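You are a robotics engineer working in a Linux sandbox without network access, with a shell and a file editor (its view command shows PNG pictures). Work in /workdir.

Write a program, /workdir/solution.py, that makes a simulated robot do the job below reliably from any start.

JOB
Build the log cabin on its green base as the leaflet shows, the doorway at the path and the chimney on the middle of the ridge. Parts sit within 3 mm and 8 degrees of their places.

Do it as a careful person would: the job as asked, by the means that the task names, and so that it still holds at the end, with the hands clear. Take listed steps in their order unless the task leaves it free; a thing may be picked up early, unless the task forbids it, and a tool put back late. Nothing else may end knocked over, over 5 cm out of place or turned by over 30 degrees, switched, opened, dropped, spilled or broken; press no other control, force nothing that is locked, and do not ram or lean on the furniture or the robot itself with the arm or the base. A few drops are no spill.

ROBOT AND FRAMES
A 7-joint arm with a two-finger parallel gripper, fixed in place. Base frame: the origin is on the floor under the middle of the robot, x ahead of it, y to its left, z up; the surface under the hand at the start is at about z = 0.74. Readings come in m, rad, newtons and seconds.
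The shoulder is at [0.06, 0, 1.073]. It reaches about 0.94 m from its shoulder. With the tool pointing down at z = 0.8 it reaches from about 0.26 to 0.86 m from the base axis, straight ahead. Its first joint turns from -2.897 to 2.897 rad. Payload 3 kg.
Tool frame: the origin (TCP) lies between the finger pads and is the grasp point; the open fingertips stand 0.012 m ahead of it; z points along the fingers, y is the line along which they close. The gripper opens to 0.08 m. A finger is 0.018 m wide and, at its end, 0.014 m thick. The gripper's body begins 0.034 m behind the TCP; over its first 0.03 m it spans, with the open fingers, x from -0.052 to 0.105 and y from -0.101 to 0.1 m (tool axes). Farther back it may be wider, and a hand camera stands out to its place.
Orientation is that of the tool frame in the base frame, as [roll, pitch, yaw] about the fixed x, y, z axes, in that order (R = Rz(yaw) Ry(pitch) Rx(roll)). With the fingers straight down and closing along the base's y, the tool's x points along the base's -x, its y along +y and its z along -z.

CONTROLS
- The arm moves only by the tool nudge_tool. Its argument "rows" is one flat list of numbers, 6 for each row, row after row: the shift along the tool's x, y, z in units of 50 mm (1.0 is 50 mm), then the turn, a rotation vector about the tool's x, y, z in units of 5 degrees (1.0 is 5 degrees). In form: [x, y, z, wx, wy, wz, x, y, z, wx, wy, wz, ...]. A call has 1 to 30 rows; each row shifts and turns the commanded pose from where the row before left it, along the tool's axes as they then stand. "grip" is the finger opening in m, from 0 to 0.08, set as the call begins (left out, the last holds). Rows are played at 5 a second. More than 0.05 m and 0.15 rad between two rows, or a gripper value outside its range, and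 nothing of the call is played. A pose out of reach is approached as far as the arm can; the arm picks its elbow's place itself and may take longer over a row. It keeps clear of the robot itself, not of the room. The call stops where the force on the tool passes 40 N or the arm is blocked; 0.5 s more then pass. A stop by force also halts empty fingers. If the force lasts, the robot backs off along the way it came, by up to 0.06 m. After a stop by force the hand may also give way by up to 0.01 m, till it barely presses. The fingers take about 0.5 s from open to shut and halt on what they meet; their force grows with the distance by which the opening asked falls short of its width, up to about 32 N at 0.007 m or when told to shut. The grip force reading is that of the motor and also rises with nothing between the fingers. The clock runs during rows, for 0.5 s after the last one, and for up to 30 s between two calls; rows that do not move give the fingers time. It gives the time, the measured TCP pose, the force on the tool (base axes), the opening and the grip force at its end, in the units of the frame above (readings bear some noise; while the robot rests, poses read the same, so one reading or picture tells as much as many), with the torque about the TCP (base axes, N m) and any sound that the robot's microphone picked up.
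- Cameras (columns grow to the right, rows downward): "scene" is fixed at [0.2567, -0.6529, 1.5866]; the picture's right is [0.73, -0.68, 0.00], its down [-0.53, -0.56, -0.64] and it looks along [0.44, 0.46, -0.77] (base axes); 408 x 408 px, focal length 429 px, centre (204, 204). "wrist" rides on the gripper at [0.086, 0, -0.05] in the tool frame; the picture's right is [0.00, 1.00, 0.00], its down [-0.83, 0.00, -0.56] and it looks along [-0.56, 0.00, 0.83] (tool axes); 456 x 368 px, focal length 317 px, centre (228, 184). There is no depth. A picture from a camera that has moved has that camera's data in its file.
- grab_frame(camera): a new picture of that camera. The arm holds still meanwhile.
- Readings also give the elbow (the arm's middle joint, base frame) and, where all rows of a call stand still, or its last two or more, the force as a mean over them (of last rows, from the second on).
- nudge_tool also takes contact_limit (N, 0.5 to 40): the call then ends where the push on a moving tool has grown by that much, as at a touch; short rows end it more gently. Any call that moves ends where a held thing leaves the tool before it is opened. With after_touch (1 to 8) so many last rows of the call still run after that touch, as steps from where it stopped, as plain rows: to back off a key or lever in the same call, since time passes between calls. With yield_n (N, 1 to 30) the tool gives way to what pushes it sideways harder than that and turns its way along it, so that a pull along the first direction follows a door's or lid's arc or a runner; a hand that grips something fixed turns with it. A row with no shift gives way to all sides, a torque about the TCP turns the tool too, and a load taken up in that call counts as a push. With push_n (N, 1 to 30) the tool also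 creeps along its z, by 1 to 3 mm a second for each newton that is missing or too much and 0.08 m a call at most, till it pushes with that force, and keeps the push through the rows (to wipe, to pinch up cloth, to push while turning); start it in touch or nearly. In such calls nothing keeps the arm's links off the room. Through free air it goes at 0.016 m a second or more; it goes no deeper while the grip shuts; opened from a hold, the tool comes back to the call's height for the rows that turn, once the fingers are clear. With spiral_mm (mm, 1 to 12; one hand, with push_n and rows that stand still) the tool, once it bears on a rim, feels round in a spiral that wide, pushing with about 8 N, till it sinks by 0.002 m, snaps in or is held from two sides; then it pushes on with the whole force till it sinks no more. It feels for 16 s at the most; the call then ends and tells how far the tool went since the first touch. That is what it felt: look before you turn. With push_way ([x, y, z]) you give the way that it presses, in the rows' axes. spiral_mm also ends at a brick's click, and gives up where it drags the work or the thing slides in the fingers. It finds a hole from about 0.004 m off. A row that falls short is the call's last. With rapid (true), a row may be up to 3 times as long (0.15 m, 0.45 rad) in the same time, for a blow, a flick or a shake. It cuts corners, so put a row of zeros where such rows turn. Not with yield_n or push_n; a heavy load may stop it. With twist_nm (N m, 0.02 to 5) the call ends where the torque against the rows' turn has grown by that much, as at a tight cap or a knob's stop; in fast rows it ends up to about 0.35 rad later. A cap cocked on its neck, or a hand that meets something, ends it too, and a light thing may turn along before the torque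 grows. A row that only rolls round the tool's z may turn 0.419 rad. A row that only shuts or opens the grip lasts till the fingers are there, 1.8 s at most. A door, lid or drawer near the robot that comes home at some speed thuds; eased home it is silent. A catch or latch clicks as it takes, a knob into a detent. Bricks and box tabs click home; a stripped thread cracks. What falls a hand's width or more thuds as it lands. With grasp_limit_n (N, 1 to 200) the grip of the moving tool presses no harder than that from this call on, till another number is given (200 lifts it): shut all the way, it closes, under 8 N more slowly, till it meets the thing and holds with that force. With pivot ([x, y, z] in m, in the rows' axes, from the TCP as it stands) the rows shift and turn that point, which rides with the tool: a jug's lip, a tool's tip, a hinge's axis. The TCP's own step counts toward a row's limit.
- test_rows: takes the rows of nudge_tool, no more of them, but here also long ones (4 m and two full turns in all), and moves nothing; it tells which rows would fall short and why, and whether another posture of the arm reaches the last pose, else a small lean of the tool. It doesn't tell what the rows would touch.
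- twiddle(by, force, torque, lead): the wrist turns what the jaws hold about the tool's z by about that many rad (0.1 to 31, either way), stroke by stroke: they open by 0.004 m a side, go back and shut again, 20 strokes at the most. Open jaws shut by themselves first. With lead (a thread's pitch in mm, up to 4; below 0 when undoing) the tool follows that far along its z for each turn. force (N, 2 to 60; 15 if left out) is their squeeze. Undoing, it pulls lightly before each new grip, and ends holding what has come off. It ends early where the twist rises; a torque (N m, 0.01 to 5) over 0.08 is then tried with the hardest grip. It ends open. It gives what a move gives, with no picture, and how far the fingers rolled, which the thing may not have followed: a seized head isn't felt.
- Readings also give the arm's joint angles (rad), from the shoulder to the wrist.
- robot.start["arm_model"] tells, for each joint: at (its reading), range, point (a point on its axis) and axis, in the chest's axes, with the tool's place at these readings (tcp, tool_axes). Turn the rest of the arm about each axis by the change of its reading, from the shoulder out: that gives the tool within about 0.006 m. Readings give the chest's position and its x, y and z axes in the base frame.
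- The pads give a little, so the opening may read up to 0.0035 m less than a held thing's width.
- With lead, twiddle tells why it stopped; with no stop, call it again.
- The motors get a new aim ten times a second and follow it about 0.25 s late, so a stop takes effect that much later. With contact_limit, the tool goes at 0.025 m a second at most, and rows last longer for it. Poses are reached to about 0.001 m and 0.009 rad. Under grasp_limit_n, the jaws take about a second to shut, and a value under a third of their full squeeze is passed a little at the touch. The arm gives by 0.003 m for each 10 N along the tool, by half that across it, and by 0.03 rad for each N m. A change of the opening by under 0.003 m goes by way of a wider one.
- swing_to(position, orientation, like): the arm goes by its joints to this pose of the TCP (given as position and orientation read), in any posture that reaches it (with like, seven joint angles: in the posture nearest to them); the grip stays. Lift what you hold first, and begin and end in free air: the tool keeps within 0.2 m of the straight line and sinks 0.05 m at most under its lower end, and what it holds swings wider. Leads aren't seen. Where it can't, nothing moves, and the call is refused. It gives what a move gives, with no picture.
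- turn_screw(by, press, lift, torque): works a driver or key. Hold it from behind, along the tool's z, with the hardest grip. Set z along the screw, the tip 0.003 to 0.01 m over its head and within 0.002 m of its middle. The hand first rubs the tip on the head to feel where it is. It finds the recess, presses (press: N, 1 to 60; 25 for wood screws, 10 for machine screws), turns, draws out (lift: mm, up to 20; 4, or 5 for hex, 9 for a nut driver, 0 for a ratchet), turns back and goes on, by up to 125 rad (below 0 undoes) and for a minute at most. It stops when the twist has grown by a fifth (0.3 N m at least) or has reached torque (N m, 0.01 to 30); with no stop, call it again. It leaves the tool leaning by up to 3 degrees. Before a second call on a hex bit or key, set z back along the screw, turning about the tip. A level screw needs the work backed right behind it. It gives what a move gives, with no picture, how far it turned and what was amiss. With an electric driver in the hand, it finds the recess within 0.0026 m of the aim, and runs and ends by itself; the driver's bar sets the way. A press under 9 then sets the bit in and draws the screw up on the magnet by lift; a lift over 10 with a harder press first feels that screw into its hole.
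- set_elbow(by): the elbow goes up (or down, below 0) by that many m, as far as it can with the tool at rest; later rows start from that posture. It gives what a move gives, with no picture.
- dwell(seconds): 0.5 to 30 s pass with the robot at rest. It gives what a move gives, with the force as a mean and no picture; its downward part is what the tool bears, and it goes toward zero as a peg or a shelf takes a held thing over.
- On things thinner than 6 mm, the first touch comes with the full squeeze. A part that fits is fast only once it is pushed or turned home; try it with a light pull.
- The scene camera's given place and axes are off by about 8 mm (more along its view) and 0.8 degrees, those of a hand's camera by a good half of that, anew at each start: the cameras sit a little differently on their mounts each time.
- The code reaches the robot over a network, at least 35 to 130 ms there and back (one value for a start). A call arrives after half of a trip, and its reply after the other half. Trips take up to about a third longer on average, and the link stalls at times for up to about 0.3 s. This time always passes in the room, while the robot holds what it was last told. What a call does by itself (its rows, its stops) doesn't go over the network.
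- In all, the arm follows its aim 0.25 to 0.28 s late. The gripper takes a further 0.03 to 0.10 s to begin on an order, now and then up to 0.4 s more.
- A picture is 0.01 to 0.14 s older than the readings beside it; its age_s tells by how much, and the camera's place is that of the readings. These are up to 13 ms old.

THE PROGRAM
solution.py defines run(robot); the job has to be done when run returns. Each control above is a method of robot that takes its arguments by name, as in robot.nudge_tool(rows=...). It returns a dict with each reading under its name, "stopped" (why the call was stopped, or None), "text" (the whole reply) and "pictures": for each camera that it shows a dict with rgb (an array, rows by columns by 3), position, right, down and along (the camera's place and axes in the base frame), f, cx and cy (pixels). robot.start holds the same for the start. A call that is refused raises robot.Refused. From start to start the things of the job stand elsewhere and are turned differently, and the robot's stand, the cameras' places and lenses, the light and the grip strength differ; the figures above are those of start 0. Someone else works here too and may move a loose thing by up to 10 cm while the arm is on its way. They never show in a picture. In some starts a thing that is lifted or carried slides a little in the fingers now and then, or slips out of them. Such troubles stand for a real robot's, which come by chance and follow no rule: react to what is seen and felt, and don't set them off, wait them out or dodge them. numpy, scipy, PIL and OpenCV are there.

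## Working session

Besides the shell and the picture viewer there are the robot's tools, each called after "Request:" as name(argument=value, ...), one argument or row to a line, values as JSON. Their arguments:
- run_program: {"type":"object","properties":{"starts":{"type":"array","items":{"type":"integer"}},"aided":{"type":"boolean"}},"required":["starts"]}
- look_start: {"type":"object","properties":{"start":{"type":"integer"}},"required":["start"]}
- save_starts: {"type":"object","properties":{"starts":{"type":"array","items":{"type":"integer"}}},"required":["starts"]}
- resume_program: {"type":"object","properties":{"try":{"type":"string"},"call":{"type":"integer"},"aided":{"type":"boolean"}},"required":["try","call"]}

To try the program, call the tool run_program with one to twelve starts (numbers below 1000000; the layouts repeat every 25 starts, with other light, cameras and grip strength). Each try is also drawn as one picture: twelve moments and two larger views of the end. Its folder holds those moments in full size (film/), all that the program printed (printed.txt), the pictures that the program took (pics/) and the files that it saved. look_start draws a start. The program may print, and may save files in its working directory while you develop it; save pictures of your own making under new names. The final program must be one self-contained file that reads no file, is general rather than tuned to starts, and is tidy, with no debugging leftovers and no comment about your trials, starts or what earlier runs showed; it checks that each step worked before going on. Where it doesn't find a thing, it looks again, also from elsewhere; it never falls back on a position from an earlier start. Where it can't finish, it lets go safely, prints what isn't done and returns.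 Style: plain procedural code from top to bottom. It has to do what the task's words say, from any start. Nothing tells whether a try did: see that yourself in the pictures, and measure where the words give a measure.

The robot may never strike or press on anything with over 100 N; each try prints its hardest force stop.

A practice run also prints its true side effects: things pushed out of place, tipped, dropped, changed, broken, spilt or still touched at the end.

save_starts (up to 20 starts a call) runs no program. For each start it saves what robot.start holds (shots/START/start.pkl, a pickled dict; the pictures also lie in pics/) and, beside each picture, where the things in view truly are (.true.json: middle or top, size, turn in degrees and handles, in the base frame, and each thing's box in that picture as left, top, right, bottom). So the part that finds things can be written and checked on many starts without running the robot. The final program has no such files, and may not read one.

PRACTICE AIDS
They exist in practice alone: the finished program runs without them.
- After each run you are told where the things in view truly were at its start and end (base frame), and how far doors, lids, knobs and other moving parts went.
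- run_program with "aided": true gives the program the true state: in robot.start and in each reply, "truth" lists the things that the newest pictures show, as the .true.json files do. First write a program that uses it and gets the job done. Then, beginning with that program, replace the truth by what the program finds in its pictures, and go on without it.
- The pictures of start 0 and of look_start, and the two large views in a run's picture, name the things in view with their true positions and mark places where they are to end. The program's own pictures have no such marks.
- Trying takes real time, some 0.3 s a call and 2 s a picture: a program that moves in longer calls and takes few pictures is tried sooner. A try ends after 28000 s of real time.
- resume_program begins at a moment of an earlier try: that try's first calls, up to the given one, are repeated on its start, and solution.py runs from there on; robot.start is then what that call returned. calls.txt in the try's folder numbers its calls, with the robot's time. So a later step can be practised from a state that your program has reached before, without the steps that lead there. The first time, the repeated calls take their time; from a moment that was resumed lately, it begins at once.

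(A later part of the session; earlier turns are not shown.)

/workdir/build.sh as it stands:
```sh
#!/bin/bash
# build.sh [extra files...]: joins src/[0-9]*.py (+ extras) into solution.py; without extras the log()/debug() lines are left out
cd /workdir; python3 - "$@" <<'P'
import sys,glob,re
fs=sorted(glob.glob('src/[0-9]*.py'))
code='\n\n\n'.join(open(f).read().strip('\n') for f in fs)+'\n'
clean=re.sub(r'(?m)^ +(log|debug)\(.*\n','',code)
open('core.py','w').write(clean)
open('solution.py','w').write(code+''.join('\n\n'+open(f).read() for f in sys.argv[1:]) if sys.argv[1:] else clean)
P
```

```bash
cd /workdir && cat src/70_move.py src/80_run.py
```

```text
# ---------------------------------------------------------------- moving a part

def other_lies(world, part):
    """The part's pose and the others that it could be mistaken for."""
    pose, shape = part["pose"], part["shape"]
    guesses = [resting(world, shape, pose), resting(world, shape, pose @ (BY_ENDS if part["kind"] == "chimney" else ON_SIDE))]
    return [pose] + [guess for guess in guesses if abs(guess[2, 3] - pose[2, 3]) < 5 * MM]


def holding(world, grasp):
    """Whether the fingers stand as far apart as this grasp needs."""
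    return -4 * MM < world["reading"]["gripper_width"] - grasp["width"] < 1.5 * MM + grasp["slack"]


def look_closely(world, part):
    """Refits the part to a new picture. Tells whether it lies as expected."""
    view, shape = snap(world), part["shape"]
    score, pose = best_fit(world, part["kind"], other_lies(world, part), [view], (12, 8, 5, 3, 2), part)
    settled = resting(world, shape, pose)
    if abs(apply(settled, shape["corners"]) - apply(pose, shape["corners"])).max() < 3 * MM:
        pose = fit(shape, settled, [view], (5, 3, 2), leeway(5, 5, 0.1, 0.1, 0.1, 5, inverse(settled)),
                   hulls(neighbours(world, shape, pose[:3, 3], part)))
    debug(world, "close", view, part["kind"], pose, part["pose"], score)
    distance, angle = gap_between(part["pose"], pose)
    if score < (0.45 if world["failed"] else 0.6):
        world["doubt"] = pose[:3, 3]
        return False
    part["pose"] = pose
    return distance < 4 * MM and angle < 7 * DEG


def still_there(world, part):
    """Whether a new picture shows the part where it was seen last."""
    view = snap(world)
    score, pose = best_fit(world, part["kind"], [part["pose"]], [view], (4, 2), part)
    debug(world, "close", view, part["kind"], pose, part["pose"], score)
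    return score > (0.7 if part["shape"]["radius"] > 0.05 else 0.5) and gap_between(part["pose"], pose)[0] < 3 * MM


def approach(world, goal, opening):
    """Lowers the open fingers to the goal, gently. Tells whether nothing was in their way."""
    ready = goal @ shift(z=-22 * MM)
    if play(world, straight(world["aim"], ready, 15 * MM) + [ready]) and steer(world, ready, finger_points(opening), 1.2 * MM):
        play(world, [world["aim"] @ shift(z=depth * MM) for depth in (4, 7, 10, 13, 16, 18, 19.5, 21, 22)], contact_limit=5)
    return gap_between(goal, world["tool"])[0] < 3.7 * MM


def note_failure(world, part, pose):
    """Rules out this tool pose for now, and has the part sought afresh."""
    world["failed"].append(pose)
    world["doubt"] = part["pose"][:3, 3]
    part["doubted"] = True


def reach_for(world, move):
    """Brings the open fingers round the part. Tells whether they are there."""
    part, grasp = move["part"], move["grasp"]
    part["pose"] = move["start"]
    free = travel(world, part["pose"] @ grasp["pose"] @ shift(z=-HOVER), grip=move["opening"])
    for second_time in (False, True):
        if free and not look_closely(world, part):
            if world["doubt"] is None:
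                return False
            break
        if not free or not approach(world, part["pose"] @ grasp["pose"], move["opening"]):
            break
        if second_time or grasp["slack"] or still_there(world, part):
            return True
        withdraw(world)
    log("   blocked", step_between(part["pose"] @ grasp["pose"], world["tool"]) / U, world["reading"]["wrist_force"], (world["reading"]["stopped"] or "")[:40])
    note_failure(world, part, move["start"] @ grasp["pose"])
    return False


def withdraw(world):
    slide(world, -world["aim"][:3, 2] * HOVER, 10 * MM)


def pick_up(world, move):
    """Grips the part and lifts it. Tells whether it is in the hand."""
    part, grasp = move["part"], move["grasp"]
    if reach_for(world, move):
        miss = step_between(part["pose"] @ grasp["pose"], world["tool"]) * (1, 0, 1, 0, 1, 0)
        set_grip(world, 0)
        log("   width", world["reading"]["gripper_width"], world["reading"]["wrist_force"], (miss / U)[[0, 2]], (step_between(part["pose"] @ grasp["pose"], world["tool"]) / U)[[0, 2]], quiet=holding(world, grasp))
        if holding(world, grasp):
            forget(world, part)
            world.update(held=part, hold=inverse(stepped(grasp["pose"], miss)), failed=[])
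            slide(world, (0, 0, 25 * MM), 6 * MM)
            return True
        set_grip(world, move["opening"])
        note_failure(world, part, move["start"] @ grasp["pose"])
    withdraw(world)
    return False


def stroke(world, move):
    """Draws or tips a part with the fingertips, which leaves it to be found anew."""
    part, path = move["part"], move["path"]
    planned = part["pose"]
    there = travel(world, path[0] @ shift(z=-HOVER), grip=move["opening"])
    if there and look_closely(world, part):
        path = [shift(*(part["pose"] - planned)[:3, 3]) @ pose for pose in path]
        if approach(world, path[0], move["opening"]):
            play(world, path[1:], **move["options"])
            part["pose"] = shift(*(path[-1] - path[0])[:3, 3]) @ part["pose"]
        log("   stroke", (world["tool"] - path[-1])[:3, 3] / MM, world["reading"]["wrist_force"], (world["reading"]["stopped"] or "")[:60])
        world["aim"] = world["tool"]
        withdraw(world)
    elif there and world["doubt"] is None:
        return
    note_failure(world, part, move["path"][0])


def measure_hold(world, grasp):
    """Sees how the held part sits between the fingers, where its weight may have made it sink and tip.

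    Gives the view and the score of the fit.
    """
    view, shape, hold, tool = snap(world), world["held"]["shape"], world["hold"], world["tool"]
    holds = [hold, inverse(grasp["square"])] if grasp["slack"] else [hold]
    down = -tool[2, :3] * (1, 0, 1)
    tipping = np.clip(np.cross(hold[:3, 3], down)[1] / (12 * MM), -1, 1)
    fits = []
    for pitch, depth, doubt, start in product((0, 6, 13, 22), (0, 3, 8), (0.3, 2), holds):
        stiffness = leeway(doubt, 0.5, 5, 0.1 + grasp["slack"] / MM, 2, 0.3, inverse(hold))
        guess = tool @ shift(*depth * MM * down) @ turn(y=tipping * pitch * DEG) @ start
        pose = fit(shape, guess, [view], (8, 5, 3, 2) if pitch + depth + doubt > 1 else (4, 3, 2), stiffness)
        fits.append((agreement(shape, pose, [view]) - 0.005 * (pitch + depth + 5 * doubt), pose))
    score, pose = max(fits, key=lambda entry: entry[0])
    debug(world, "hold", view, world["held"]["kind"], pose, tool @ hold, score)
    if score > 0.35:
        world["hold"] = inverse(tool) @ pose
    return view, score


def height_over(world, goal):
    return (world["tool"] @ world["hold"] - goal)[2, 3]


def lower(world, goal, above, below):
    """Lowers the held part on to the goal until it touches. Gives how far above the goal that was."""
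    ready = shift(z=above) @ goal @ inverse(world["hold"])
    load = apply(world["hold"], world["held"]["shape"]["corners"])
    if play(world, straight(world["aim"], ready, 5 * MM) + [ready], contact_limit=5) and steer(world, ready, load, 0.6 * MM):
        slide(world, (0, 0, -above - below), 1.2 * MM, contact_limit=4)
    log("   seat", step_between(goal, world["tool"] @ world["hold"]) / U, world["reading"]["wrist_force"], world["reading"]["gripper_width"], (world["reading"]["stopped"] or "free")[-50:])
    return height_over(world, goal)


def likeliest_offset(misses):
    """Where the notches most likely mesh, given the offsets at which they did not."""
    offsets = grid(np.linspace(-3, 3, 25), np.linspace(-3, 3, 25)) * MM
    chances = np.exp(-np.hypot(np.linalg.norm(offsets, axis=1), 0.7 * MM) / (0.6 * MM))
    for miss in misses:
        chances *= 1 - 0.5 * ramp(abs(offsets - miss).max(1), MM, 0.3 * MM)
    return offsets[np.argmax(chances)]


def rub(world, goal):
    """Rubs the held part lightly over the logs towards the goal, so that it sinks in where the notches mesh.

    Gives how far above the goal it ends.
    """
    world["aim"] = world["tool"]
    way = (goal - world["tool"] @ world["hold"])[:3, 3] * (1, 1, 0)
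    path = straight(world["tool"], shift(*way) @ world["tool"], 0.25 * MM)
    play(world, path + path[-1:] * 2, push_n=2, push_way=(-world["tool"][2, :3]).tolist())
    world["aim"] = world["tool"]
    if height_over(world, goal) < 3.2 * MM:
        slide(world, (0, 0, -7 * MM), 1.2 * MM, contact_limit=3)
    log("   rub", step_between(goal, world["tool"] @ world["hold"]) / U, world["reading"]["wrist_force"])
    return height_over(world, goal)


def seat(world, grasp, goal):
    """Sets the held part into its place on the cabin. Tells whether it has sunk in there."""
    part, misses = world["held"], []
    notched = part["kind"] not in ("roof panel", "chimney")
    if part["kind"] == "roof panel":
        # Set down a little way up the slope, it clears the gables' lips and then slides down to them.
        goal = goal @ shift(y=3 * MM * np.sign(goal[2, 1]))
    for _ in range(8):
        view, score = measure_hold(world, grasp)
        if score < 0.3 and not misses or base_misfit(world, view, [(part["shape"]["hull"], world["tool"] @ world["hold"])]) > 0.12:
            return False
        for rubbing in (False, True, True, True) if notched else (False,):
            target = goal @ shift(*likeliest_offset(misses))
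            height = rub(world, target) if rubbing else lower(world, target, 7 * MM, 5 * MM)
            if height < -4 * MM or height > 12 * MM or not holding(world, grasp):
                return False
            if height < 2.3 * MM:
                centre(world, shift(z=height + 0.3 * MM) @ goal)
                return True
            misses.append(step_between(shift(z=height) @ goal, world["tool"] @ world["hold"])[:2])
        slide(world, (0, 0, 5 * MM), 5 * MM)
    return False


def centre(world, goal):
    """Eases the seated part, and the logs under it within their play, towards the goal."""
    for _ in range(3):
        error = (goal - world["tool"] @ world["hold"])[:3, 3]
        if np.linalg.norm(error[:2]) < 0.8 * MM or not slide(world, 0.7 * error, MM, contact_limit=4):
            break
    log("   centred", step_between(goal, world["tool"] @ world["hold"]) / U, quiet=True)


def release(world, pile):
    """Lets go of the held part, which joins the loose or the built ones, and withdraws."""
    part = world["held"]
    part["pose"] = world["tool"] @ world["hold"]
    set_grip(world, min(world["reading"]["gripper_width"] + 9 * MM, WIDE_OPEN))
    world[pile].append(part)
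    world["held"] = None
    withdraw(world)


def set_aside(world, move):
    """Puts the held part down beside the cabin, making up for the way it sits in the fingers where there is room for that."""
    part, grasp = move["part"], move["grasp"]
    measure_hold(world, grasp)
    goals = spare_poses(world, part, UPRIGHT) if move["final"] else [move["goal"]]
    goal = best_access(world, part, goals, dict(grasp, pose=inverse(world["hold"]) @ shift(z=-3 * MM)), (0,))[1]
    if goal is None:
        goal = move["start" if move["final"] else "goal"] @ grasp["pose"] @ world["hold"]
        points = apply(goal, part["shape"]["samples"][:, 0])
        goal = shift(z=max(0, *ground(world, points) - points[:, 2])) @ goal
    if holding(world, grasp):
        travel(world, shift(z=1.5 * SAG) @ goal @ inverse(world["hold"]))
    if holding(world, grasp):
        measure_hold(world, grasp)
        if lower(world, goal, 8 * MM, 15 * MM) < 25 * MM:
            release(world, "loose")


def let_go(world):
    """Puts down a part that sits in the fingers in an unknown way, feeling for the table on a free spot."""
    part = world["held"]
    spot = free_spots(world, part)[0]
    height = 2 * part["shape"]["radius"] + HOVER
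    if travel(world, shift(*spot) @ shift(z=height) @ turn(z=heading(spot)) @ DOWN):
        slide(world, (0, 0, TIP + 2 * MM - height), 4 * MM, contact_limit=3)
    release(world, "loose")


def deliver(world, move):
    """Carries the held part to its goal; if it will not go in there, to a free spot. Tells whether it is at its goal."""
    grasp = move["grasp"]
    if move["final"]:
        if travel(world, shift(z=2 * SAG) @ move["goal"] @ inverse(world["hold"])) and seat(world, grasp, move["goal"]):
            release(world, "built")
            return True
        slide(world, (0, 0, 25 * MM), 8 * MM)
    if holding(world, grasp):
        log("   aside", world["reading"]["gripper_width"])
        set_aside(world, move)
    log("   DROPPED", world["reading"]["clock"], world["tool"][:3, 3] / MM, world["reading"]["gripper_width"], quiet=not world["held"])
    arrived = not move["final"] and not world["held"]
    if world["held"] and world["reading"]["gripper_width"] > 2 * MM:
        let_go(world)
    world.update(held=None, doubt=world["tool"][:3, 3])
    move["part"]["doubted"] = True
    return arrived
# ---------------------------------------------------------------- the job

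def view_base(world, ahead, distance, yaw, tilt):
    away = world["leaflet"]["pose"][:3, 0]
    return look(world, world["base"]["pose"][:3, 3] + ahead * away, distance, heading(away) + yaw * DEG, tilt * DEG)


def sight_base(world):
    """Finds the base roughly from high above. Gives the view that shows it, or None."""
    last = world["base"]["pose"]
    for yaw, distance in ((0, 0.38), (0, 0.5), (60, 0.5), (-60, 0.5)):
        view = view_base(world, 0, distance, yaw, 18)
        poses = spot_base(view, last[2, 3])
        if poses:
            move_base(world, min(poses, key=lambda pose: gap_between(pose, last)[1]) if world["built"] else poses[0])
            fit_base(world, [view], (10, 6, 3))
            return view
    return None


def place_room(world):
    """Finds the base in a wide picture, and puts the leaflet and the workbench where they stand to it."""
    picture = world["robot"].start["pictures"]["scene"]
    view = make_view(picture, colour_cast([picture["rgb"]]))
    for bearing in (0, 35, -35, None):
        poses = spot_base(view, world["table"] + LAWN * MM)
        if poses or bearing is None:
            break
        view = look(world, apply(turn(z=bearing * DEG), (0.55, 0, world["table"])), 0.45, bearing * DEG, 10 * DEG)
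    if poses:
        middle = poses[0] @ shift(-15 * MM, 0, -LAWN * MM)
        world["base"]["pose"] = poses[0]
        world["leaflet"]["pose"] = middle @ turn(z=np.pi * (middle[:2, 0] @ middle[:2, 3] < 0)) @ shift(0.17)
        world["workbench"]["pose"] = world["leaflet"]["pose"] @ shift(y=-0.54)


def find_base(world):
    """Finds the base, and on it the camera's true seat on the hand. Gives the views of it, or None."""
    place_room(world)
    for _ in range(4):
        views = [sight_base(world)]
        if not views[0]:
            continue
        fit_leaflet(world, views, 90, 0)
        for stance in ((0, 0.25, 80, 28), (-0.06, 0.15, 170, 22), (0.06, 0.15, 20, 46),
                       (0, 0.25, -80, 28), (-0.06, 0.15, 0, 10)):
            views.append(view_base(world, *stance))
            fit_mount(world, views, (16, 10, 6, 3, 2))
        log("cal", np.array([[base_misfit(world, view), agreement(SHAPES["base"], world["base"]["pose"], [view])] for view in views]).T.ravel())
        if all(base_misfit(world, view) < 0.03 for view in views):
            world["table"] = world["leaflet"]["pose"][2, 3] = world["base"]["pose"][2, 3] - LAWN * MM
            return views
        world["mount"] = np.eye(4)
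        world["base"]["pose"][2, 3] = world["table"] + LAWN * MM
    return None


def follow_base(world):
    """Finds the base anew, in case it has been moved."""
    view = sight_base(world)
    if view:
        fit_base(world, [view, view_base(world, 0, 0.27, -80, 28), view_base(world, 0, 0.27, 80, 28)], (10, 6, 3, 2))
    debug(world, "FOLLOW", view, "base", world["base"]["pose"])


def clear_doubt(world):
    """Searches the place where something may have changed, if there is one."""
    if world["doubt"] is not None:
        search(world, world["doubt"])
        world["doubt"] = None


def in_place(world, number, views):
    """Refits the built part with this number to the views. Tells whether it is where the leaflet has it."""
    part = world["built"][number]
    goal = world["base"]["pose"] @ STEPS[number][1]
    goal = min((goal @ alike for alike in part["shape"]["alike"]), key=lambda pose: gap_between(pose, part["pose"])[1])
    part["score"], pose = best_fit(world, part["kind"], [goal, part["pose"], shift(z=4.5 * MM) @ goal], views, (8, 5, 3, 2), part)
    debug(world, "check", views[-1], part["kind"], pose, goal, part["score"], views[0], quiet=number < len(world["built"]) - 1)
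    if part["score"] < 0.45:
        return False
    part["pose"] = pose
    distance, angle = gap_between(goal, pose)
    lifted = (apply(pose, part["shape"]["corners"]) - apply(goal, part["shape"]["corners"]))[:, 2].max()
    return distance < 2.4 * MM and angle < 6 * DEG and lifted < 3 * MM


def check_cabin(world):
    """Looks whether the base and the newest parts are in place. Parts that are not count as loose again."""
    views = [snap(world)] if world["doubt"] is None else []
    for yaw in (80, -80, 0):
        views.append(view_base(world, 0, 0.27 + 0.004 * len(world["built"]), yaw, 28))
        if yaw == 80 and base_misfit(world, views[-1]) > 0.03:
            follow_base(world)
            views, world["doubt"] = [snap(world)], world["base"]["pose"][:3, 3]
        clear_doubt(world)
        wrong = [number for number in range(len(world["built"]))[-3:] if not in_place(world, number, views)]
        if not wrong:
            return
    world["loose"] += [part for part in world["built"][wrong[0]:] if part["score"] >= 0.45]
    world["built"] = world["built"][:wrong[0]]
    if not all_found(world):
        world["doubt"] = world["base"]["pose"][:3, 3]
    log("   WRONG", wrong)


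def build(world):
    """Moves parts until the cabin stands, no move is left, or too many moves have gone into one step."""
    moves = [0] * len(STEPS)
    while len(world["built"]) < len(STEPS) and max(moves) < 24:
        moves[len(world["built"])] += 1
        clear_doubt(world)
        move = plan_move(world)
        if move is None:
            world.update(loose=[dict(part, doubted=True) for part in world["loose"]], failed=[])
            find_parts(world, survey(world, 0, 0.34))
            search(world, world["base"]["pose"][:3, 3])
            move = plan_move(world)
        if move is None:
            return
        log(len(world["built"]), move["part"]["kind"], "t", world["reading"]["clock"], "from", move["part"]["pose"][:3, 3] / MM, move["part"]["pose"][2, :3], *(["stroke", (move["path"][-1] - move["path"][0])[:3, 3] / MM, move["path"][0][:3, 2]] if "path" in move else ["grasp", move["grasp"]["pose"][:3, 3] / MM, move["grasp"]["pose"][:3, 2], round(move["opening"] / MM), move["goal"][2, :3], move["final"]]))
        if "path" in move:
            stroke(world, move)
        elif pick_up(world, move) and (not deliver(world, move) or move["final"]):
            check_cabin(world)


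def take_stock(world):
    """Finds the base, its surroundings and the parts. Tells whether the base is there."""
    base_views = find_base(world)
    if base_views is None:
        return False
    views = survey(world, 0, 0.36)
    fit_leaflet(world, base_views + views, 24, 100)
    find_workbench(world, views)
    find_boards(world, views)
    find_parts(world, views)
    debug(world, "survey", views + base_views)
    if not all_found(world):
        find_parts(world, survey(world, 70 * DEG, 0.3))
    log("found", len(world["loose"]), "mount", step_between(np.eye(4), world["mount"]) / U, world["base"]["pose"][:3, 3] / MM)
    return True


def run(robot):
    world = new_world(robot)
    try:
        if take_stock(world):
            build(world)
            view_base(world, 0, 0.35, 80, 28)
        else:
            print("The base was not found.")
    except robot.Refused as refusal:
        print("A move was refused:", refusal)
        log("REFUSED", traceback.format_exc())
        if world["held"]:
            let_go(world)
    debug(world, "finish", None)
    if len(world["built"]) == len(STEPS):
        print("The cabin is built.")
    else:
        print("Not done. Still to be placed:", ", ".join(kind for kind, _ in STEPS[len(world["built"]):]))
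```

```bash
cd /workdir && ./build.sh x_dbg.py && time python3 fake.py 7 2>&1 | tail -5; ./lg.sh fake | cut -c1-200 | tail -8
```

```text
FAKE: COLLISION at 383 [ 0.6  -0.05  0.79]
FAKE: COLLISION at 516 [0.78 0.24 0.76]
The cabin is built.
FAKE: 891 s 423 calls 0.5 0.4 0.7 0.5 0.9 0.7 1.1 0.3 0.4 1.1 0.9 0.7 0.9 1.1 1.7 0.9 0.3 1.0 0.9
real 129 MB 331
14g t669 (415,-268): c108=91 c109=88 h110=89 FORCE 692.1 stopped: force [0, 0, 0] [693.3 -83. 851.5] S1.5 k111=90
15g t697 (740,-282): c112=85 c113=85 h114=85 FORCE 717.0 stopped: force [0, 0, 0] [553.9 -115.4 844.1] S1.1 k115=84
16r t722 (660,-431): c116=93 c117=97 h118=96 FORCE 742.7 stopped: force [0, 0, 0] [592.3 -53.5 864.4] S0.3 k119=95 k120=94
17r t755 (549,-560)*: c121=95 aside h122=95(5/7) h123=95 FORCE 774.9 stopped: force [0, 0, 0] [606.2 -408. 777.8] S-0.2 ?124 ?125 seen roof panel [632.4 -362.3 759.6] 0.89
17r t786 (632,-362): c126=95 c127=97 h128=93 FORCE 804.5 stopped: force [0, 0, 0] [597.9 -127. 865.4] S0.8 k129=92
18c t811 (454,-475) up0.0,1.0*: c130=83 c131=84 aside h132=84 h133=84 FORCE 838.2 stopped: force [0, 0, 0] [434.2 -464.6 778.1] S-0.2 ?134 ?135 seen chimney [434.2 -466.8 761.2] 0.83
18c t849 (434,-466): c136=87 c137=84 h138=83 FORCE 873.6 stopped: force [0, 0, 0] [623. -88.4 902.2] S1.0 k139=87
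END 890.9 side 0.69 [-0.8 -2.3 -0.2] 0.1 | side 0.51 [0.1 1.9 -1.] 1.3 | gabl 0.78 [-0.2 0.3 1.6] 0.4 | gabl 0.65 [0.1 -0.4 0.7] 0.6 | roof 0.92 [-0. 0.2 0.4] 0.3 | roof 0.87 [0.6 -0. 0.8] 0.2 | chim 
real	2m11.739s
user	2m48.545s
sys	0m0.810s
```

Request:
run_program(
  starts=[77,80,86,91,99,79,89,92,93,95,97,98],
)

```text
start 77: the program ran to its end; ended at 1084 s after 635 calls; force stops 1, the hardest at 40 N; side effects: none; picture: runs/038_start77/film.png
truly, at the start (base frame, m): cabin base middle [0.627, 0.016, 0.757], turned -88.0 degrees; side wall log middle [0.427, 0.357, 0.755], turned -176.0 degrees; side wall log middle [0.553, 0.315, 0.759], turned -93.0 degrees; side wall log middle [0.598, 0.313, 0.759], turned -93.0 degrees; side wall log middle [0.642, 0.311, 0.759], turned -93.0 degrees; side wall log middle [0.687, 0.308, 0.759], turned -93.0 degrees; side wall log middle [0.732, 0.306, 0.759], turned -93.0 degrees; door log middle [0.458, 0.142, 0.747], turned -59.0 degrees; end wall log middle [0.507, -0.179, 0.759], turned -90.0 degrees; door log middle [0.57, 0.156, 0.759], turned -120.0 degrees; end wall log middle [0.552, -0.179, 0.759], turned -90.0 degrees; door log middle [0.66, 0.141, 0.759], turned 16.0 degrees; end wall log middle [0.603, -0.157, 0.759], turned 102.0 degrees; door log middle [0.716, 0.178, 0.759], turned 122.0 degrees; end wall log middle [0.642, -0.179, 0.759], turned -90.0 degrees; cabin gable middle [0.789, -0.183, 0.759], turned -98.0 degrees
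truly, at the end (base frame, m): cabin base middle [0.627, 0.016, 0.757], turned -88.0 degrees; side wall log middle [0.64, 0.057, 0.803], turned -178.0 degrees; side wall log middle [0.64, 0.057, 0.783], turned -178.0 degrees; side wall log middle [0.643, -0.024, 0.783], turned -178.0 degrees; side wall log middle [0.643, -0.023, 0.803], turned -178.0 degrees; side wall log middle [0.64, 0.057, 0.822], turned -178.0 degrees; door log middle [0.569, 0.054, 0.793], turned -88.0 degrees; end wall log middle [0.713, 0.019, 0.793], turned -88.0 degrees; door log middle [0.57, 0.054, 0.774], turned 92.0 degrees; end wall log middle [0.713, 0.019, 0.774], turned -88.0 degrees; end wall log middle [0.571, 0.014, 0.812], turned 92.0 degrees; door log middle [0.572, -0.026, 0.793], turned 92.0 degrees; end wall log middle [0.713, 0.019, 0.812], turned -88.0 degrees; cabin gable middle [0.571, 0.015, 0.843], turned -88.0 degrees; roof panel middle [0.64, 0.051, 0.853], turned -178.0 degrees; cabin gable middle [0.713, 0.02, 0.843], turned -88.0 degrees
The cabin is built.

start 80: the program ran to its end; ended at 977 s after 565 calls; force stops 1, the hardest at 40 N; side effects: none; picture: runs/038_start80/film.png
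truly, at the start (base frame, m): cabin base middle [0.624, -0.041, 0.757], turned -89.0 degrees; side wall log middle [0.425, 0.302, 0.754], turned 40.0 degrees; side wall log middle [0.553, 0.263, 0.759], turned -90.0 degrees; side wall log middle [0.598, 0.263, 0.759], turned -90.0 degrees; side wall log middle [0.63, 0.273, 0.759], turned 86.0 degrees; side wall log middle [0.688, 0.263, 0.759], turned -90.0 degrees; side wall log middle [0.733, 0.263, 0.759], turned -90.0 degrees; door log middle [0.417, 0.17, 0.75], turned -50.0 degrees; end wall log middle [0.507, -0.229, 0.759], turned -90.0 degrees; door log middle [0.572, 0.134, 0.759], turned 34.0 degrees; end wall log middle [0.552, -0.229, 0.759], turned -90.0 degrees; door log middle [0.636, 0.082, 0.755], turned 124.0 degrees; end wall log middle [0.604, -0.245, 0.759], turned 94.0 degrees; door log middle [0.728, 0.117, 0.759], turned -139.0 degrees; end wall log middle [0.642, -0.229, 0.759], turned -90.0 degrees; cabin gable middle [0.687, -0.229, 0.77], turned -90.0 degrees
truly, at the end (base frame, m): cabin base middle [0.623, -0.041, 0.757], turned -89.0 degrees; side wall log middle [0.638, -0.001, 0.783], turned 0.0 degrees; side wall log middle [0.638, -0.001, 0.803], turned -179.0 degrees; side wall log middle [0.638, -0.082, 0.822], turned -179.0 degrees; side wall log middle [0.637, -0.002, 0.822], turned 1.0 degrees; side wall log middle [0.639, -0.081, 0.783], turned -180.0 degrees; side wall log middle [0.638, -0.081, 0.803], turned -179.0 degrees; door log middle [0.567, -0.001, 0.774], turned -89.0 degrees; end wall log middle [0.709, -0.04, 0.793], turned -90.0 degrees; door log middle [0.568, -0.081, 0.774], turned -89.0 degrees; end wall log middle [0.709, -0.04, 0.774], turned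 -89.0 degrees; door log middle [0.568, -0.082, 0.793], turned 91.0 degrees; end wall log middle [0.709, -0.041, 0.812], turned 91.0 degrees; door log middle [0.567, -0.002, 0.793], turned -90.0 degrees; end wall log middle [0.567, -0.043, 0.812], turned -89.0 degrees; cabin gable middle [0.709, -0.041, 0.843], turned -89.0 degrees
The cabin is built.

start 86: the program ran to its end; ended at 1675 s after 707 calls; force stops 0; side effects: none; picture: runs/038_start86/film.png
truly, at the start (base frame, m): cabin base middle [0.679, 0.018, 0.757], turned -86.0 degrees; side wall log middle [0.464, 0.289, 0.754], turned -155.0 degrees; side wall log middle [0.591, 0.315, 0.759], turned -86.0 degrees; side wall log middle [0.636, 0.319, 0.759], turned -86.0 degrees; side wall log middle [0.681, 0.322, 0.759], turned -86.0 degrees; side wall log middle [0.74, 0.337, 0.759], turned -72.0 degrees; side wall log middle [0.82, 0.322, 0.747], turned -88.0 degrees; door log middle [0.532, 0.217, 0.755], turned 159.0 degrees; end wall log middle [0.488, -0.21, 0.754], turned 161.0 degrees; door log middle [0.614, 0.181, 0.759], turned -47.0 degrees; end wall log middle [0.597, -0.195, 0.759], turned -87.0 degrees; door log middle [0.712, 0.163, 0.759], turned 18.0 degrees; end wall log middle [0.642, -0.193, 0.759], turned -87.0 degrees; door log middle [0.795, 0.192, 0.759], turned 61.0 degrees; end wall log middle [0.687, -0.191, 0.759], turned -87.0 degrees; cabin gable middle [0.38, -0.262, 0.762], turned 117.0 degrees
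truly, at the end (base frame, m): cabin base middle [0.595, -0.015, 0.757], turned -86.0 degrees; side wall log middle [0.607, 0.026, 0.803], turned -176.0 degrees; side wall log middle [0.612, -0.054, 0.783], turned -176.0 degrees; side wall log middle [0.607, 0.026, 0.783], turned -176.0 degrees; side wall log middle [0.613, -0.054, 0.803], turned -176.0 degrees; side wall log middle [0.613, -0.054, 0.822], turned -176.0 degrees; side wall log middle [0.607, 0.026, 0.822], turned -176.0 degrees; door log middle [0.536, 0.021, 0.793], turned 94.0 degrees; end wall log middle [0.681, -0.009, 0.812], turned -86.0 degrees; door log middle [0.536, 0.021, 0.774], turned -86.0 degrees; end wall log middle [0.681, -0.009, 0.774], turned -86.0 degrees; door log middle [0.542, -0.059, 0.774], turned -86.0 degrees; end wall log middle [0.681, -0.009, 0.793], turned -86.0 degrees; door log middle [0.542, -0.059, 0.793], turned 94.0 degrees; end wall log middle [0.539, -0.02, 0.812], turned -86.0 degrees; cabin gable middle [0.68, -0.009, 0.843], turned -86.0 degrees
The cabin is built.

start 91: the program ran to its end; ended at 1296 s after 667 calls; force stops 1, the hardest at 40 N; side effects: none; picture: runs/038_start91/film.png
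truly, at the start (base frame, m): cabin base middle [0.692, 0.019, 0.757], turned -94.0 degrees; side wall log middle [0.496, 0.349, 0.756], turned 29.0 degrees; side wall log middle [0.603, 0.313, 0.759], turned -90.0 degrees; side wall log middle [0.648, 0.313, 0.759], turned -90.0 degrees; side wall log middle [0.693, 0.313, 0.759], turned -90.0 degrees; side wall log middle [0.738, 0.313, 0.759], turned -90.0 degrees; side wall log middle [0.837, 0.404, 0.747], turned -63.0 degrees; door log middle [0.588, 0.183, 0.759], turned -25.0 degrees; end wall log middle [0.491, -0.147, 0.75], turned -101.0 degrees; door log middle [0.639, 0.169, 0.759], turned -90.0 degrees; end wall log middle [0.589, -0.192, 0.759], turned 67.0 degrees; door log middle [0.747, 0.183, 0.759], turned -22.0 degrees; end wall log middle [0.647, -0.179, 0.759], turned -90.0 degrees; door log middle [0.803, 0.159, 0.759], turned 68.0 degrees; end wall log middle [0.692, -0.179, 0.759], turned -90.0 degrees; cabin gable middle [0.739, -0.166, 0.77], turned -86.0 degrees
truly, at the end (base frame, m): cabin base middle [0.692, 0.019, 0.757], turned -94.0 degrees; side wall log middle [0.704, -0.022, 0.803], turned -4.0 degrees; side wall log middle [0.705, -0.022, 0.822], turned 176.0 degrees; side wall log middle [0.704, -0.022, 0.783], turned 176.0 degrees; side wall log middle [0.709, 0.058, 0.783], turned 176.0 degrees; side wall log middle [0.709, 0.058, 0.803], turned 176.0 degrees; side wall log middle [0.71, 0.058, 0.822], turned -4.0 degrees; door log middle [0.638, 0.063, 0.774], turned -94.0 degrees; end wall log middle [0.778, 0.013, 0.793], turned -94.0 degrees; door log middle [0.633, -0.017, 0.774], turned -94.0 degrees; end wall log middle [0.777, 0.014, 0.774], turned 86.0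 degrees; door log middle [0.633, -0.017, 0.793], turned -94.0 degrees; end wall log middle [0.636, 0.023, 0.812], turned -94.0 degrees; door log middle [0.639, 0.063, 0.793], turned 86.0 degrees; end wall log middle [0.778, 0.013, 0.812], turned -94.0 degrees; cabin gable middle [0.779, 0.014, 0.843], turned -94.0 degrees
The cabin is built.

start 99: the program ran to its end; ended at 971 s after 530 calls; force stops 0; side effects: none; picture: runs/038_start99/film.png
truly, at the start (base frame, m): cabin base middle [0.534, 0.485, 0.757], turned -45.0 degrees; side wall log middle [0.274, 0.655, 0.759], turned -46.0 degrees; side wall log middle [0.306, 0.686, 0.759], turned -46.0 degrees; side wall log middle [0.339, 0.717, 0.759], turned -46.0 degrees; side wall log middle [0.371, 0.749, 0.759], turned -46.0 degrees; side wall log middle [0.378, 0.818, 0.759], turned -47.0 degrees; end wall log middle [0.47, 0.236, 0.75], turned -55.0 degrees; door log middle [0.369, 0.533, 0.759], turned -121.0 degrees; end wall log middle [0.623, 0.3, 0.759], turned -45.0 degrees; door log middle [0.426, 0.625, 0.759], turned 162.0 degrees; end wall log middle [0.655, 0.332, 0.759], turned -45.0 degrees; door log middle [0.526, 0.628, 0.75], turned -136.0 degrees; end wall log middle [0.687, 0.363, 0.759], turned -45.0 degrees; cabin gable middle [0.719, 0.395, 0.77], turned -45.0 degrees; roof panel middle [0.78, 0.273, 0.76], turned 45.0 degrees; cabin gable middle [0.75, 0.427, 0.77], turned -45.0 degrees
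truly, at the end (base frame, m): cabin base middle [0.533, 0.484, 0.757], turned -45.0 degrees; side wall log middle [0.516, 0.523, 0.783], turned 45.0 degrees; side wall log middle [0.573, 0.466, 0.803], turned -135.0 degrees; side wall log middle [0.572, 0.467, 0.783], turned -135.0 degrees; side wall log middle [0.516, 0.523, 0.803], turned -135.0 degrees; side wall log middle [0.573, 0.466, 0.822], turned -135.0 degrees; side wall log middle [0.516, 0.523, 0.822], turned -135.0 degrees; end wall log middle [0.494, 0.444, 0.812], turned -44.0 degrees; door log middle [0.465, 0.473, 0.774], turned 135.0 degrees; end wall log middle [0.594, 0.545, 0.793], turned -45.0 degrees; end wall log middle [0.594, 0.545, 0.774], turned -45.0 degrees; door log middle [0.465, 0.472, 0.793], turned 135.0 degrees; end wall log middle [0.594, 0.545, 0.812], turned -44.0 degrees; cabin gable middle [0.594, 0.545, 0.843], turned -45.0 degrees; roof panel middle [0.521, 0.519, 0.853], turned 45.0 degrees; cabin gable middle [0.494, 0.445, 0.843], turned -45.0 degrees
The cabin is built.

start 79: the program ran to its end; ended at 922 s after 476 calls; force stops 0; side effects: none; picture: runs/038_start79/film.png
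truly, at the start (base frame, m): cabin base middle [0.62, -0.085, 0.757], turned -90.0 degrees; side wall log middle [0.436, 0.223, 0.755], turned -160.0 degrees; side wall log middle [0.553, 0.213, 0.759], turned -90.0 degrees; side wall log middle [0.598, 0.213, 0.759], turned -90.0 degrees; side wall log middle [0.643, 0.213, 0.759], turned -90.0 degrees; side wall log middle [0.688, 0.213, 0.759], turned -90.0 degrees; side wall log middle [0.733, 0.213, 0.759], turned -90.0 degrees; door log middle [0.473, 0.064, 0.755], turned -12.0 degrees; end wall log middle [0.49, -0.237, 0.759], turned 123.0 degrees; door log middle [0.605, 0.037, 0.759], turned -3.0 degrees; end wall log middle [0.552, -0.279, 0.759], turned -90.0 degrees; door log middle [0.704, 0.089, 0.759], turned 124.0 degrees; end wall log middle [0.599, -0.295, 0.759], turned 80.0 degrees; door log middle [0.772, 0.093, 0.75], turned 88.0 degrees; end wall log middle [0.642, -0.279, 0.759], turned -90.0 degrees; cabin gable middle [0.687, -0.279, 0.77], turned -90.0 degrees
truly, at the end (base frame, m): cabin base middle [0.62, -0.085, 0.757], turned -90.0 degrees; side wall log middle [0.635, -0.125, 0.822], turned 180.0 degrees; side wall log middle [0.635, -0.045, 0.822], turned 180.0 degrees; side wall log middle [0.635, -0.045, 0.803], turned 180.0 degrees; side wall log middle [0.635, -0.125, 0.803], turned 180.0 degrees; side wall log middle [0.635, -0.125, 0.783], turned 180.0 degrees; side wall log middle [0.635, -0.045, 0.783], turned 180.0 degrees; door log middle [0.565, -0.045, 0.793], turned -91.0 degrees; end wall log middle [0.706, -0.085, 0.774], turned -90.0 degrees; door log middle [0.564, -0.125, 0.774], turned -90.0 degrees; end wall log middle [0.707, -0.085, 0.793], turned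 -90.0 degrees; door log middle [0.564, -0.125, 0.793], turned 90.0 degrees; end wall log middle [0.564, -0.085, 0.812], turned 90.0 degrees; door log middle [0.564, -0.044, 0.774], turned 90.0 degrees; end wall log middle [0.706, -0.085, 0.812], turned -90.0 degrees; cabin gable middle [0.706, -0.085, 0.843], turned -90.0 degrees
The cabin is built.

start 89: the program ran to its end; ended at 841 s after 498 calls; force stops 0; side effects: none; picture: runs/038_start89/film.png
truly, at the start (base frame, m): cabin base middle [0.668, -0.035, 0.757], turned -87.0 degrees; side wall log middle [0.442, 0.25, 0.75], turned 79.0 degrees; side wall log middle [0.592, 0.259, 0.759], turned -88.0 degrees; side wall log middle [0.637, 0.26, 0.759], turned -88.0 degrees; side wall log middle [0.682, 0.262, 0.759], turned -88.0 degrees; side wall log middle [0.727, 0.263, 0.759], turned -88.0 degrees; side wall log middle [0.772, 0.265, 0.759], turned -88.0 degrees; door log middle [0.555, 0.113, 0.759], turned 27.0 degrees; end wall log middle [0.563, -0.25, 0.759], turned -87.0 degrees; door log middle [0.665, 0.122, 0.759], turned -43.0 degrees; end wall log middle [0.598, -0.253, 0.759], turned -92.0 degrees; door log middle [0.715, 0.093, 0.759], turned 100.0 degrees; end wall log middle [0.653, -0.246, 0.759], turned -87.0 degrees; door log middle [0.787, 0.101, 0.759], turned -3.0 degrees; end wall log middle [0.698, -0.243, 0.759], turned -87.0 degrees; cabin gable middle [0.383, -0.193, 0.762], turned -173.0 degrees
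truly, at the end (base frame, m): cabin base middle [0.668, -0.035, 0.757], turned -87.0 degrees; side wall log middle [0.685, -0.075, 0.783], turned 3.0 degrees; side wall log middle [0.685, -0.075, 0.803], turned -177.0 degrees; side wall log middle [0.681, 0.005, 0.803], turned -177.0 degrees; side wall log middle [0.682, 0.005, 0.783], turned -178.0 degrees; side wall log middle [0.685, -0.074, 0.822], turned -178.0 degrees; side wall log middle [0.681, 0.006, 0.822], turned -178.0 degrees; door log middle [0.615, -0.078, 0.774], turned -87.0 degrees; end wall log middle [0.613, -0.037, 0.812], turned -87.0 degrees; door log middle [0.611, 0.002, 0.774], turned -88.0 degrees; end wall log middle [0.754, -0.032, 0.812], turned -87.0 degrees; door log middle [0.614, -0.078, 0.793], turned 93.0 degrees; end wall log middle [0.754, -0.032, 0.793], turned -87.0 degrees; door log middle [0.61, 0.002, 0.793], turned 93.0 degrees; end wall log middle [0.754, -0.032, 0.774], turned -87.0 degrees; cabin gable middle [0.754, -0.031, 0.843], turned -88.0 degrees
The cabin is built.

start 92: the program ran to its end; ended at 1110 s after 604 calls; force stops 0; side effects: none; picture: runs/038_start92/film.png
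truly, at the start (base frame, m): cabin base middle [0.534, 0.484, 0.757], turned -45.0 degrees; side wall log middle [0.253, 0.602, 0.759], turned -50.0 degrees; side wall log middle [0.275, 0.655, 0.759], turned -47.0 degrees; side wall log middle [0.308, 0.686, 0.759], turned -47.0 degrees; side wall log middle [0.341, 0.716, 0.759], turned -47.0 degrees; side wall log middle [0.374, 0.747, 0.759], turned -47.0 degrees; side wall log middle [0.406, 0.778, 0.759], turned -47.0 degrees; door log middle [0.23, 0.493, 0.75], turned 171.0 degrees; end wall log middle [0.589, 0.241, 0.759], turned -32.0 degrees; door log middle [0.385, 0.532, 0.759], turned 61.0 degrees; end wall log middle [0.59, 0.315, 0.759], turned -37.0 degrees; door log middle [0.447, 0.631, 0.759], turned 6.0 degrees; end wall log middle [0.655, 0.331, 0.759], turned -45.0 degrees; door log middle [0.526, 0.655, 0.759], turned -150.0 degrees; end wall log middle [0.687, 0.363, 0.759], turned -45.0 degrees; cabin gable middle [0.448, 0.224, 0.762], turned -45.0 degrees
truly, at the end (base frame, m): cabin base middle [0.533, 0.484, 0.757], turned -45.0 degrees; side wall log middle [0.516, 0.524, 0.783], turned -135.0 degrees; side wall log middle [0.573, 0.467, 0.783], turned -135.0 degrees; side wall log middle [0.573, 0.466, 0.803], turned -135.0 degrees; side wall log middle [0.516, 0.523, 0.803], turned -135.0 degrees; side wall log middle [0.516, 0.523, 0.822], turned -135.0 degrees; door log middle [0.523, 0.417, 0.793], turned 135.0 degrees; end wall log middle [0.594, 0.545, 0.774], turned -45.0 degrees; door log middle [0.465, 0.473, 0.774], turned -45.0 degrees; end wall log middle [0.494, 0.444, 0.812], turned -45.0 degrees; end wall log middle [0.595, 0.545, 0.793], turned -45.0 degrees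; door log middle [0.466, 0.473, 0.793], turned -45.0 degrees; end wall log middle [0.595, 0.545, 0.812], turned -45.0 degrees; cabin gable middle [0.595, 0.545, 0.843], turned -45.0 degrees; roof panel middle [0.522, 0.519, 0.853], turned 45.0 degrees; cabin gable middle [0.494, 0.445, 0.843], turned -45.0 degrees
The cabin is built.

start 93: the program ran to its end; ended at 928 s after 507 calls; force stops 0; side effects: none; picture: runs/038_start93/film.png
truly, at the start (base frame, m): cabin base middle [0.565, 0.445, 0.757], turned -47.0 degrees; side wall log middle [0.272, 0.595, 0.759], turned -46.0 degrees; side wall log middle [0.304, 0.626, 0.759], turned -46.0 degrees; side wall log middle [0.337, 0.657, 0.759], turned -46.0 degrees; side wall log middle [0.369, 0.689, 0.759], turned -46.0 degrees; side wall log middle [0.402, 0.72, 0.759], turned -46.0 degrees; side wall log middle [0.434, 0.751, 0.759], turned -46.0 degrees; door log middle [0.337, 0.405, 0.75], turned -122.0 degrees; end wall log middle [0.6, 0.211, 0.75], turned -46.0 degrees; door log middle [0.427, 0.522, 0.759], turned 141.0 degrees; end wall log middle [0.659, 0.264, 0.759], turned -45.0 degrees; door log middle [0.492, 0.598, 0.759], turned -117.0 degrees; end wall log middle [0.69, 0.296, 0.759], turned -45.0 degrees; door log middle [0.527, 0.663, 0.759], turned -30.0 degrees; end wall log middle [0.722, 0.328, 0.759], turned -45.0 degrees; cabin gable middle [0.647, 0.227, 0.77], turned 140.0 degrees
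truly, at the end (base frame, m): cabin base middle [0.565, 0.445, 0.757], turned -47.0 degrees; side wall log middle [0.549, 0.484, 0.803], turned -137.0 degrees; side wall log middle [0.604, 0.426, 0.803], turned -137.0 degrees; side wall log middle [0.604, 0.426, 0.783], turned -137.0 degrees; side wall log middle [0.549, 0.484, 0.783], turned -137.0 degrees; side wall log middle [0.604, 0.426, 0.822], turned -137.0 degrees; side wall log middle [0.549, 0.484, 0.822], turned -137.0 degrees; door log middle [0.552, 0.377, 0.793], turned 134.0 degrees; end wall log middle [0.525, 0.407, 0.812], turned -46.0 degrees; door log middle [0.497, 0.435, 0.774], turned 133.0 degrees; end wall log middle [0.628, 0.504, 0.812], turned 134.0 degrees; door log middle [0.552, 0.378, 0.774], turned 133.0 degrees; end wall log middle [0.628, 0.504, 0.774], turned -46.0 degrees; door log middle [0.497, 0.436, 0.793], turned 133.0 degrees; end wall log middle [0.628, 0.504, 0.793], turned -47.0 degrees; cabin gable middle [0.628, 0.503, 0.843], turned 133.0 degrees
The cabin is built.

start 95: the program ran to its end; ended at 928 s after 581 calls; force stops 0; side effects: none; picture: runs/038_start95/film.png
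truly, at the start (base frame, m): cabin base middle [0.656, -0.033, 0.757], turned -91.0 degrees; side wall log middle [0.48, 0.255, 0.754], turned 49.0 degrees; side wall log middle [0.593, 0.28, 0.759], turned -92.0 degrees; side wall log middle [0.638, 0.279, 0.759], turned -92.0 degrees; side wall log middle [0.683, 0.277, 0.759], turned -92.0 degrees; side wall log middle [0.728, 0.275, 0.759], turned -92.0 degrees; side wall log middle [0.773, 0.274, 0.759], turned -92.0 degrees; door log middle [0.535, 0.126, 0.759], turned 102.0 degrees; end wall log middle [0.557, -0.229, 0.759], turned -90.0 degrees; door log middle [0.597, 0.128, 0.759], turned -61.0 degrees; end wall log middle [0.602, -0.229, 0.759], turned -90.0 degrees; door log middle [0.716, 0.082, 0.747], turned -2.0 degrees; end wall log middle [0.647, -0.229, 0.759], turned -90.0 degrees; door log middle [0.767, 0.15, 0.759], turned 122.0 degrees; end wall log middle [0.692, -0.229, 0.759], turned -90.0 degrees; cabin gable middle [0.767, -0.194, 0.77], turned -51.0 degrees
truly, at the end (base frame, m): cabin base middle [0.656, -0.033, 0.757], turned -92.0 degrees; side wall log middle [0.672, 0.007, 0.803], turned 179.0 degrees; side wall log middle [0.672, 0.007, 0.783], turned 178.0 degrees; side wall log middle [0.672, 0.007, 0.822], turned 179.0 degrees; end wall log middle [0.742, -0.035, 0.774], turned -92.0 degrees; door log middle [0.601, 0.009, 0.774], turned -92.0 degrees; end wall log middle [0.742, -0.034, 0.793], turned -91.0 degrees; door log middle [0.601, 0.009, 0.793], turned 89.0 degrees; end wall log middle [0.742, -0.035, 0.812], turned -91.0 degrees; end wall log middle [0.6, -0.032, 0.812], turned -91.0 degrees; cabin gable middle [0.6, -0.031, 0.843], turned 89.0 degrees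; roof panel middle [0.673, 0.0, 0.853], turned -2.0 degrees; cabin gable middle [0.742, -0.035, 0.843], turned 89.0 degrees; roof panel middle [0.671, -0.066, 0.853], turned -2.0 degrees; chimney middle [0.672, -0.033, 0.884], turned -92.0 degrees; wall log board middle [0.659, 0.24, 0.744], turned -92.0 degrees
The cabin is built.

start 97: the program ran to its end; ended at 864 s after 516 calls; force stops 0; side effects: none; picture: runs/038_start97/film.png
truly, at the start (base frame, m): cabin base middle [0.692, -0.038, 0.757], turned -89.0 degrees; side wall log middle [0.386, 0.209, 0.75], turned 86.0 degrees; side wall log middle [0.604, 0.247, 0.759], turned -90.0 degrees; side wall log middle [0.649, 0.247, 0.759], turned -90.0 degrees; side wall log middle [0.694, 0.247, 0.759], turned -90.0 degrees; side wall log middle [0.739, 0.246, 0.759], turned -90.0 degrees; side wall log middle [0.784, 0.246, 0.759], turned -90.0 degrees; door log middle [0.539, 0.115, 0.759], turned -130.0 degrees; end wall log middle [0.51, -0.21, 0.756], turned 163.0 degrees; door log middle [0.624, 0.097, 0.759], turned 130.0 degrees; end wall log middle [0.602, -0.229, 0.759], turned -90.0 degrees; door log middle [0.718, 0.108, 0.759], turned 21.0 degrees; end wall log middle [0.647, -0.229, 0.759], turned -90.0 degrees; door log middle [0.781, 0.107, 0.759], turned 168.0 degrees; end wall log middle [0.692, -0.229, 0.759], turned -90.0 degrees; cabin gable middle [0.737, -0.229, 0.77], turned -90.0 degrees
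truly, at the end (base frame, m): cabin base middle [0.692, -0.038, 0.757], turned -89.0 degrees; side wall log middle [0.706, 0.003, 0.803], turned -179.0 degrees; side wall log middle [0.706, 0.002, 0.783], turned -179.0 degrees; side wall log middle [0.706, 0.002, 0.822], turned -179.0 degrees; door log middle [0.635, 0.0, 0.774], turned 92.0 degrees; end wall log middle [0.778, -0.036, 0.793], turned -88.0 degrees; end wall log middle [0.636, -0.039, 0.812], turned -88.0 degrees; end wall log middle [0.778, -0.036, 0.774], turned -89.0 degrees; door log middle [0.635, 0.001, 0.793], turned 91.0 degrees; end wall log middle [0.778, -0.036, 0.812], turned -88.0 degrees; cabin gable middle [0.778, -0.036, 0.843], turned -88.0 degrees; roof panel middle [0.707, -0.004, 0.853], turned 1.0 degrees; cabin gable middle [0.637, -0.04, 0.843], turned 92.0 degrees; roof panel middle [0.709, -0.071, 0.853], turned -179.0 degrees; chimney middle [0.708, -0.037, 0.884], turned -89.0 degrees; wall log board middle [0.672, 0.209, 0.744], turned -90.0 degrees
The cabin is built.

start 98: the program ran to its end; ended at 749 s after 442 calls; force stops 0; side effects: none; picture: runs/038_start98/film.png
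truly, at the start (base frame, m): cabin base middle [0.659, -0.134, 0.757], turned -90.0 degrees; side wall log middle [0.49, 0.144, 0.755], turned 163.0 degrees; side wall log middle [0.607, 0.175, 0.759], turned -84.0 degrees; side wall log middle [0.652, 0.18, 0.759], turned -84.0 degrees; side wall log middle [0.697, 0.184, 0.759], turned -84.0 degrees; side wall log middle [0.742, 0.188, 0.759], turned -84.0 degrees; side wall log middle [0.791, 0.2, 0.759], turned -74.0 degrees; door log middle [0.478, -0.034, 0.75], turned -131.0 degrees; end wall log middle [0.5, -0.326, 0.75], turned 105.0 degrees; door log middle [0.647, 0.035, 0.759], turned 86.0 degrees; end wall log middle [0.602, -0.329, 0.759], turned -90.0 degrees; door log middle [0.678, -0.023, 0.75], turned -7.0 degrees; end wall log middle [0.647, -0.329, 0.759], turned -90.0 degrees; door log middle [0.805, 0.034, 0.759], turned 147.0 degrees; end wall log middle [0.692, -0.329, 0.759], turned -90.0 degrees; cabin gable middle [0.737, -0.329, 0.77], turned -90.0 degrees
truly, at the end (base frame, m): cabin base middle [0.659, -0.134, 0.757], turned -90.0 degrees; side wall log middle [0.674, -0.094, 0.783], turned 180.0 degrees; side wall log middle [0.674, -0.174, 0.803], turned 180.0 degrees; side wall log middle [0.673, -0.175, 0.822], turned 180.0 degrees; side wall log middle [0.674, -0.174, 0.783], turned 180.0 degrees; side wall log middle [0.674, -0.094, 0.803], turned 180.0 degrees; side wall log middle [0.673, -0.095, 0.822], turned 180.0 degrees; door log middle [0.603, -0.094, 0.774], turned -90.0 degrees; end wall log middle [0.603, -0.135, 0.812], turned -90.0 degrees; door log middle [0.603, -0.174, 0.774], turned 90.0 degrees; end wall log middle [0.745, -0.134, 0.774], turned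 -90.0 degrees; door log middle [0.603, -0.174, 0.793], turned -90.0 degrees; end wall log middle [0.745, -0.134, 0.793], turned -90.0 degrees; door log middle [0.603, -0.094, 0.793], turned 90.0 degrees; end wall log middle [0.745, -0.135, 0.812], turned -90.0 degrees; cabin gable middle [0.744, -0.135, 0.843], turned -90.0 degrees
The cabin is built.
```

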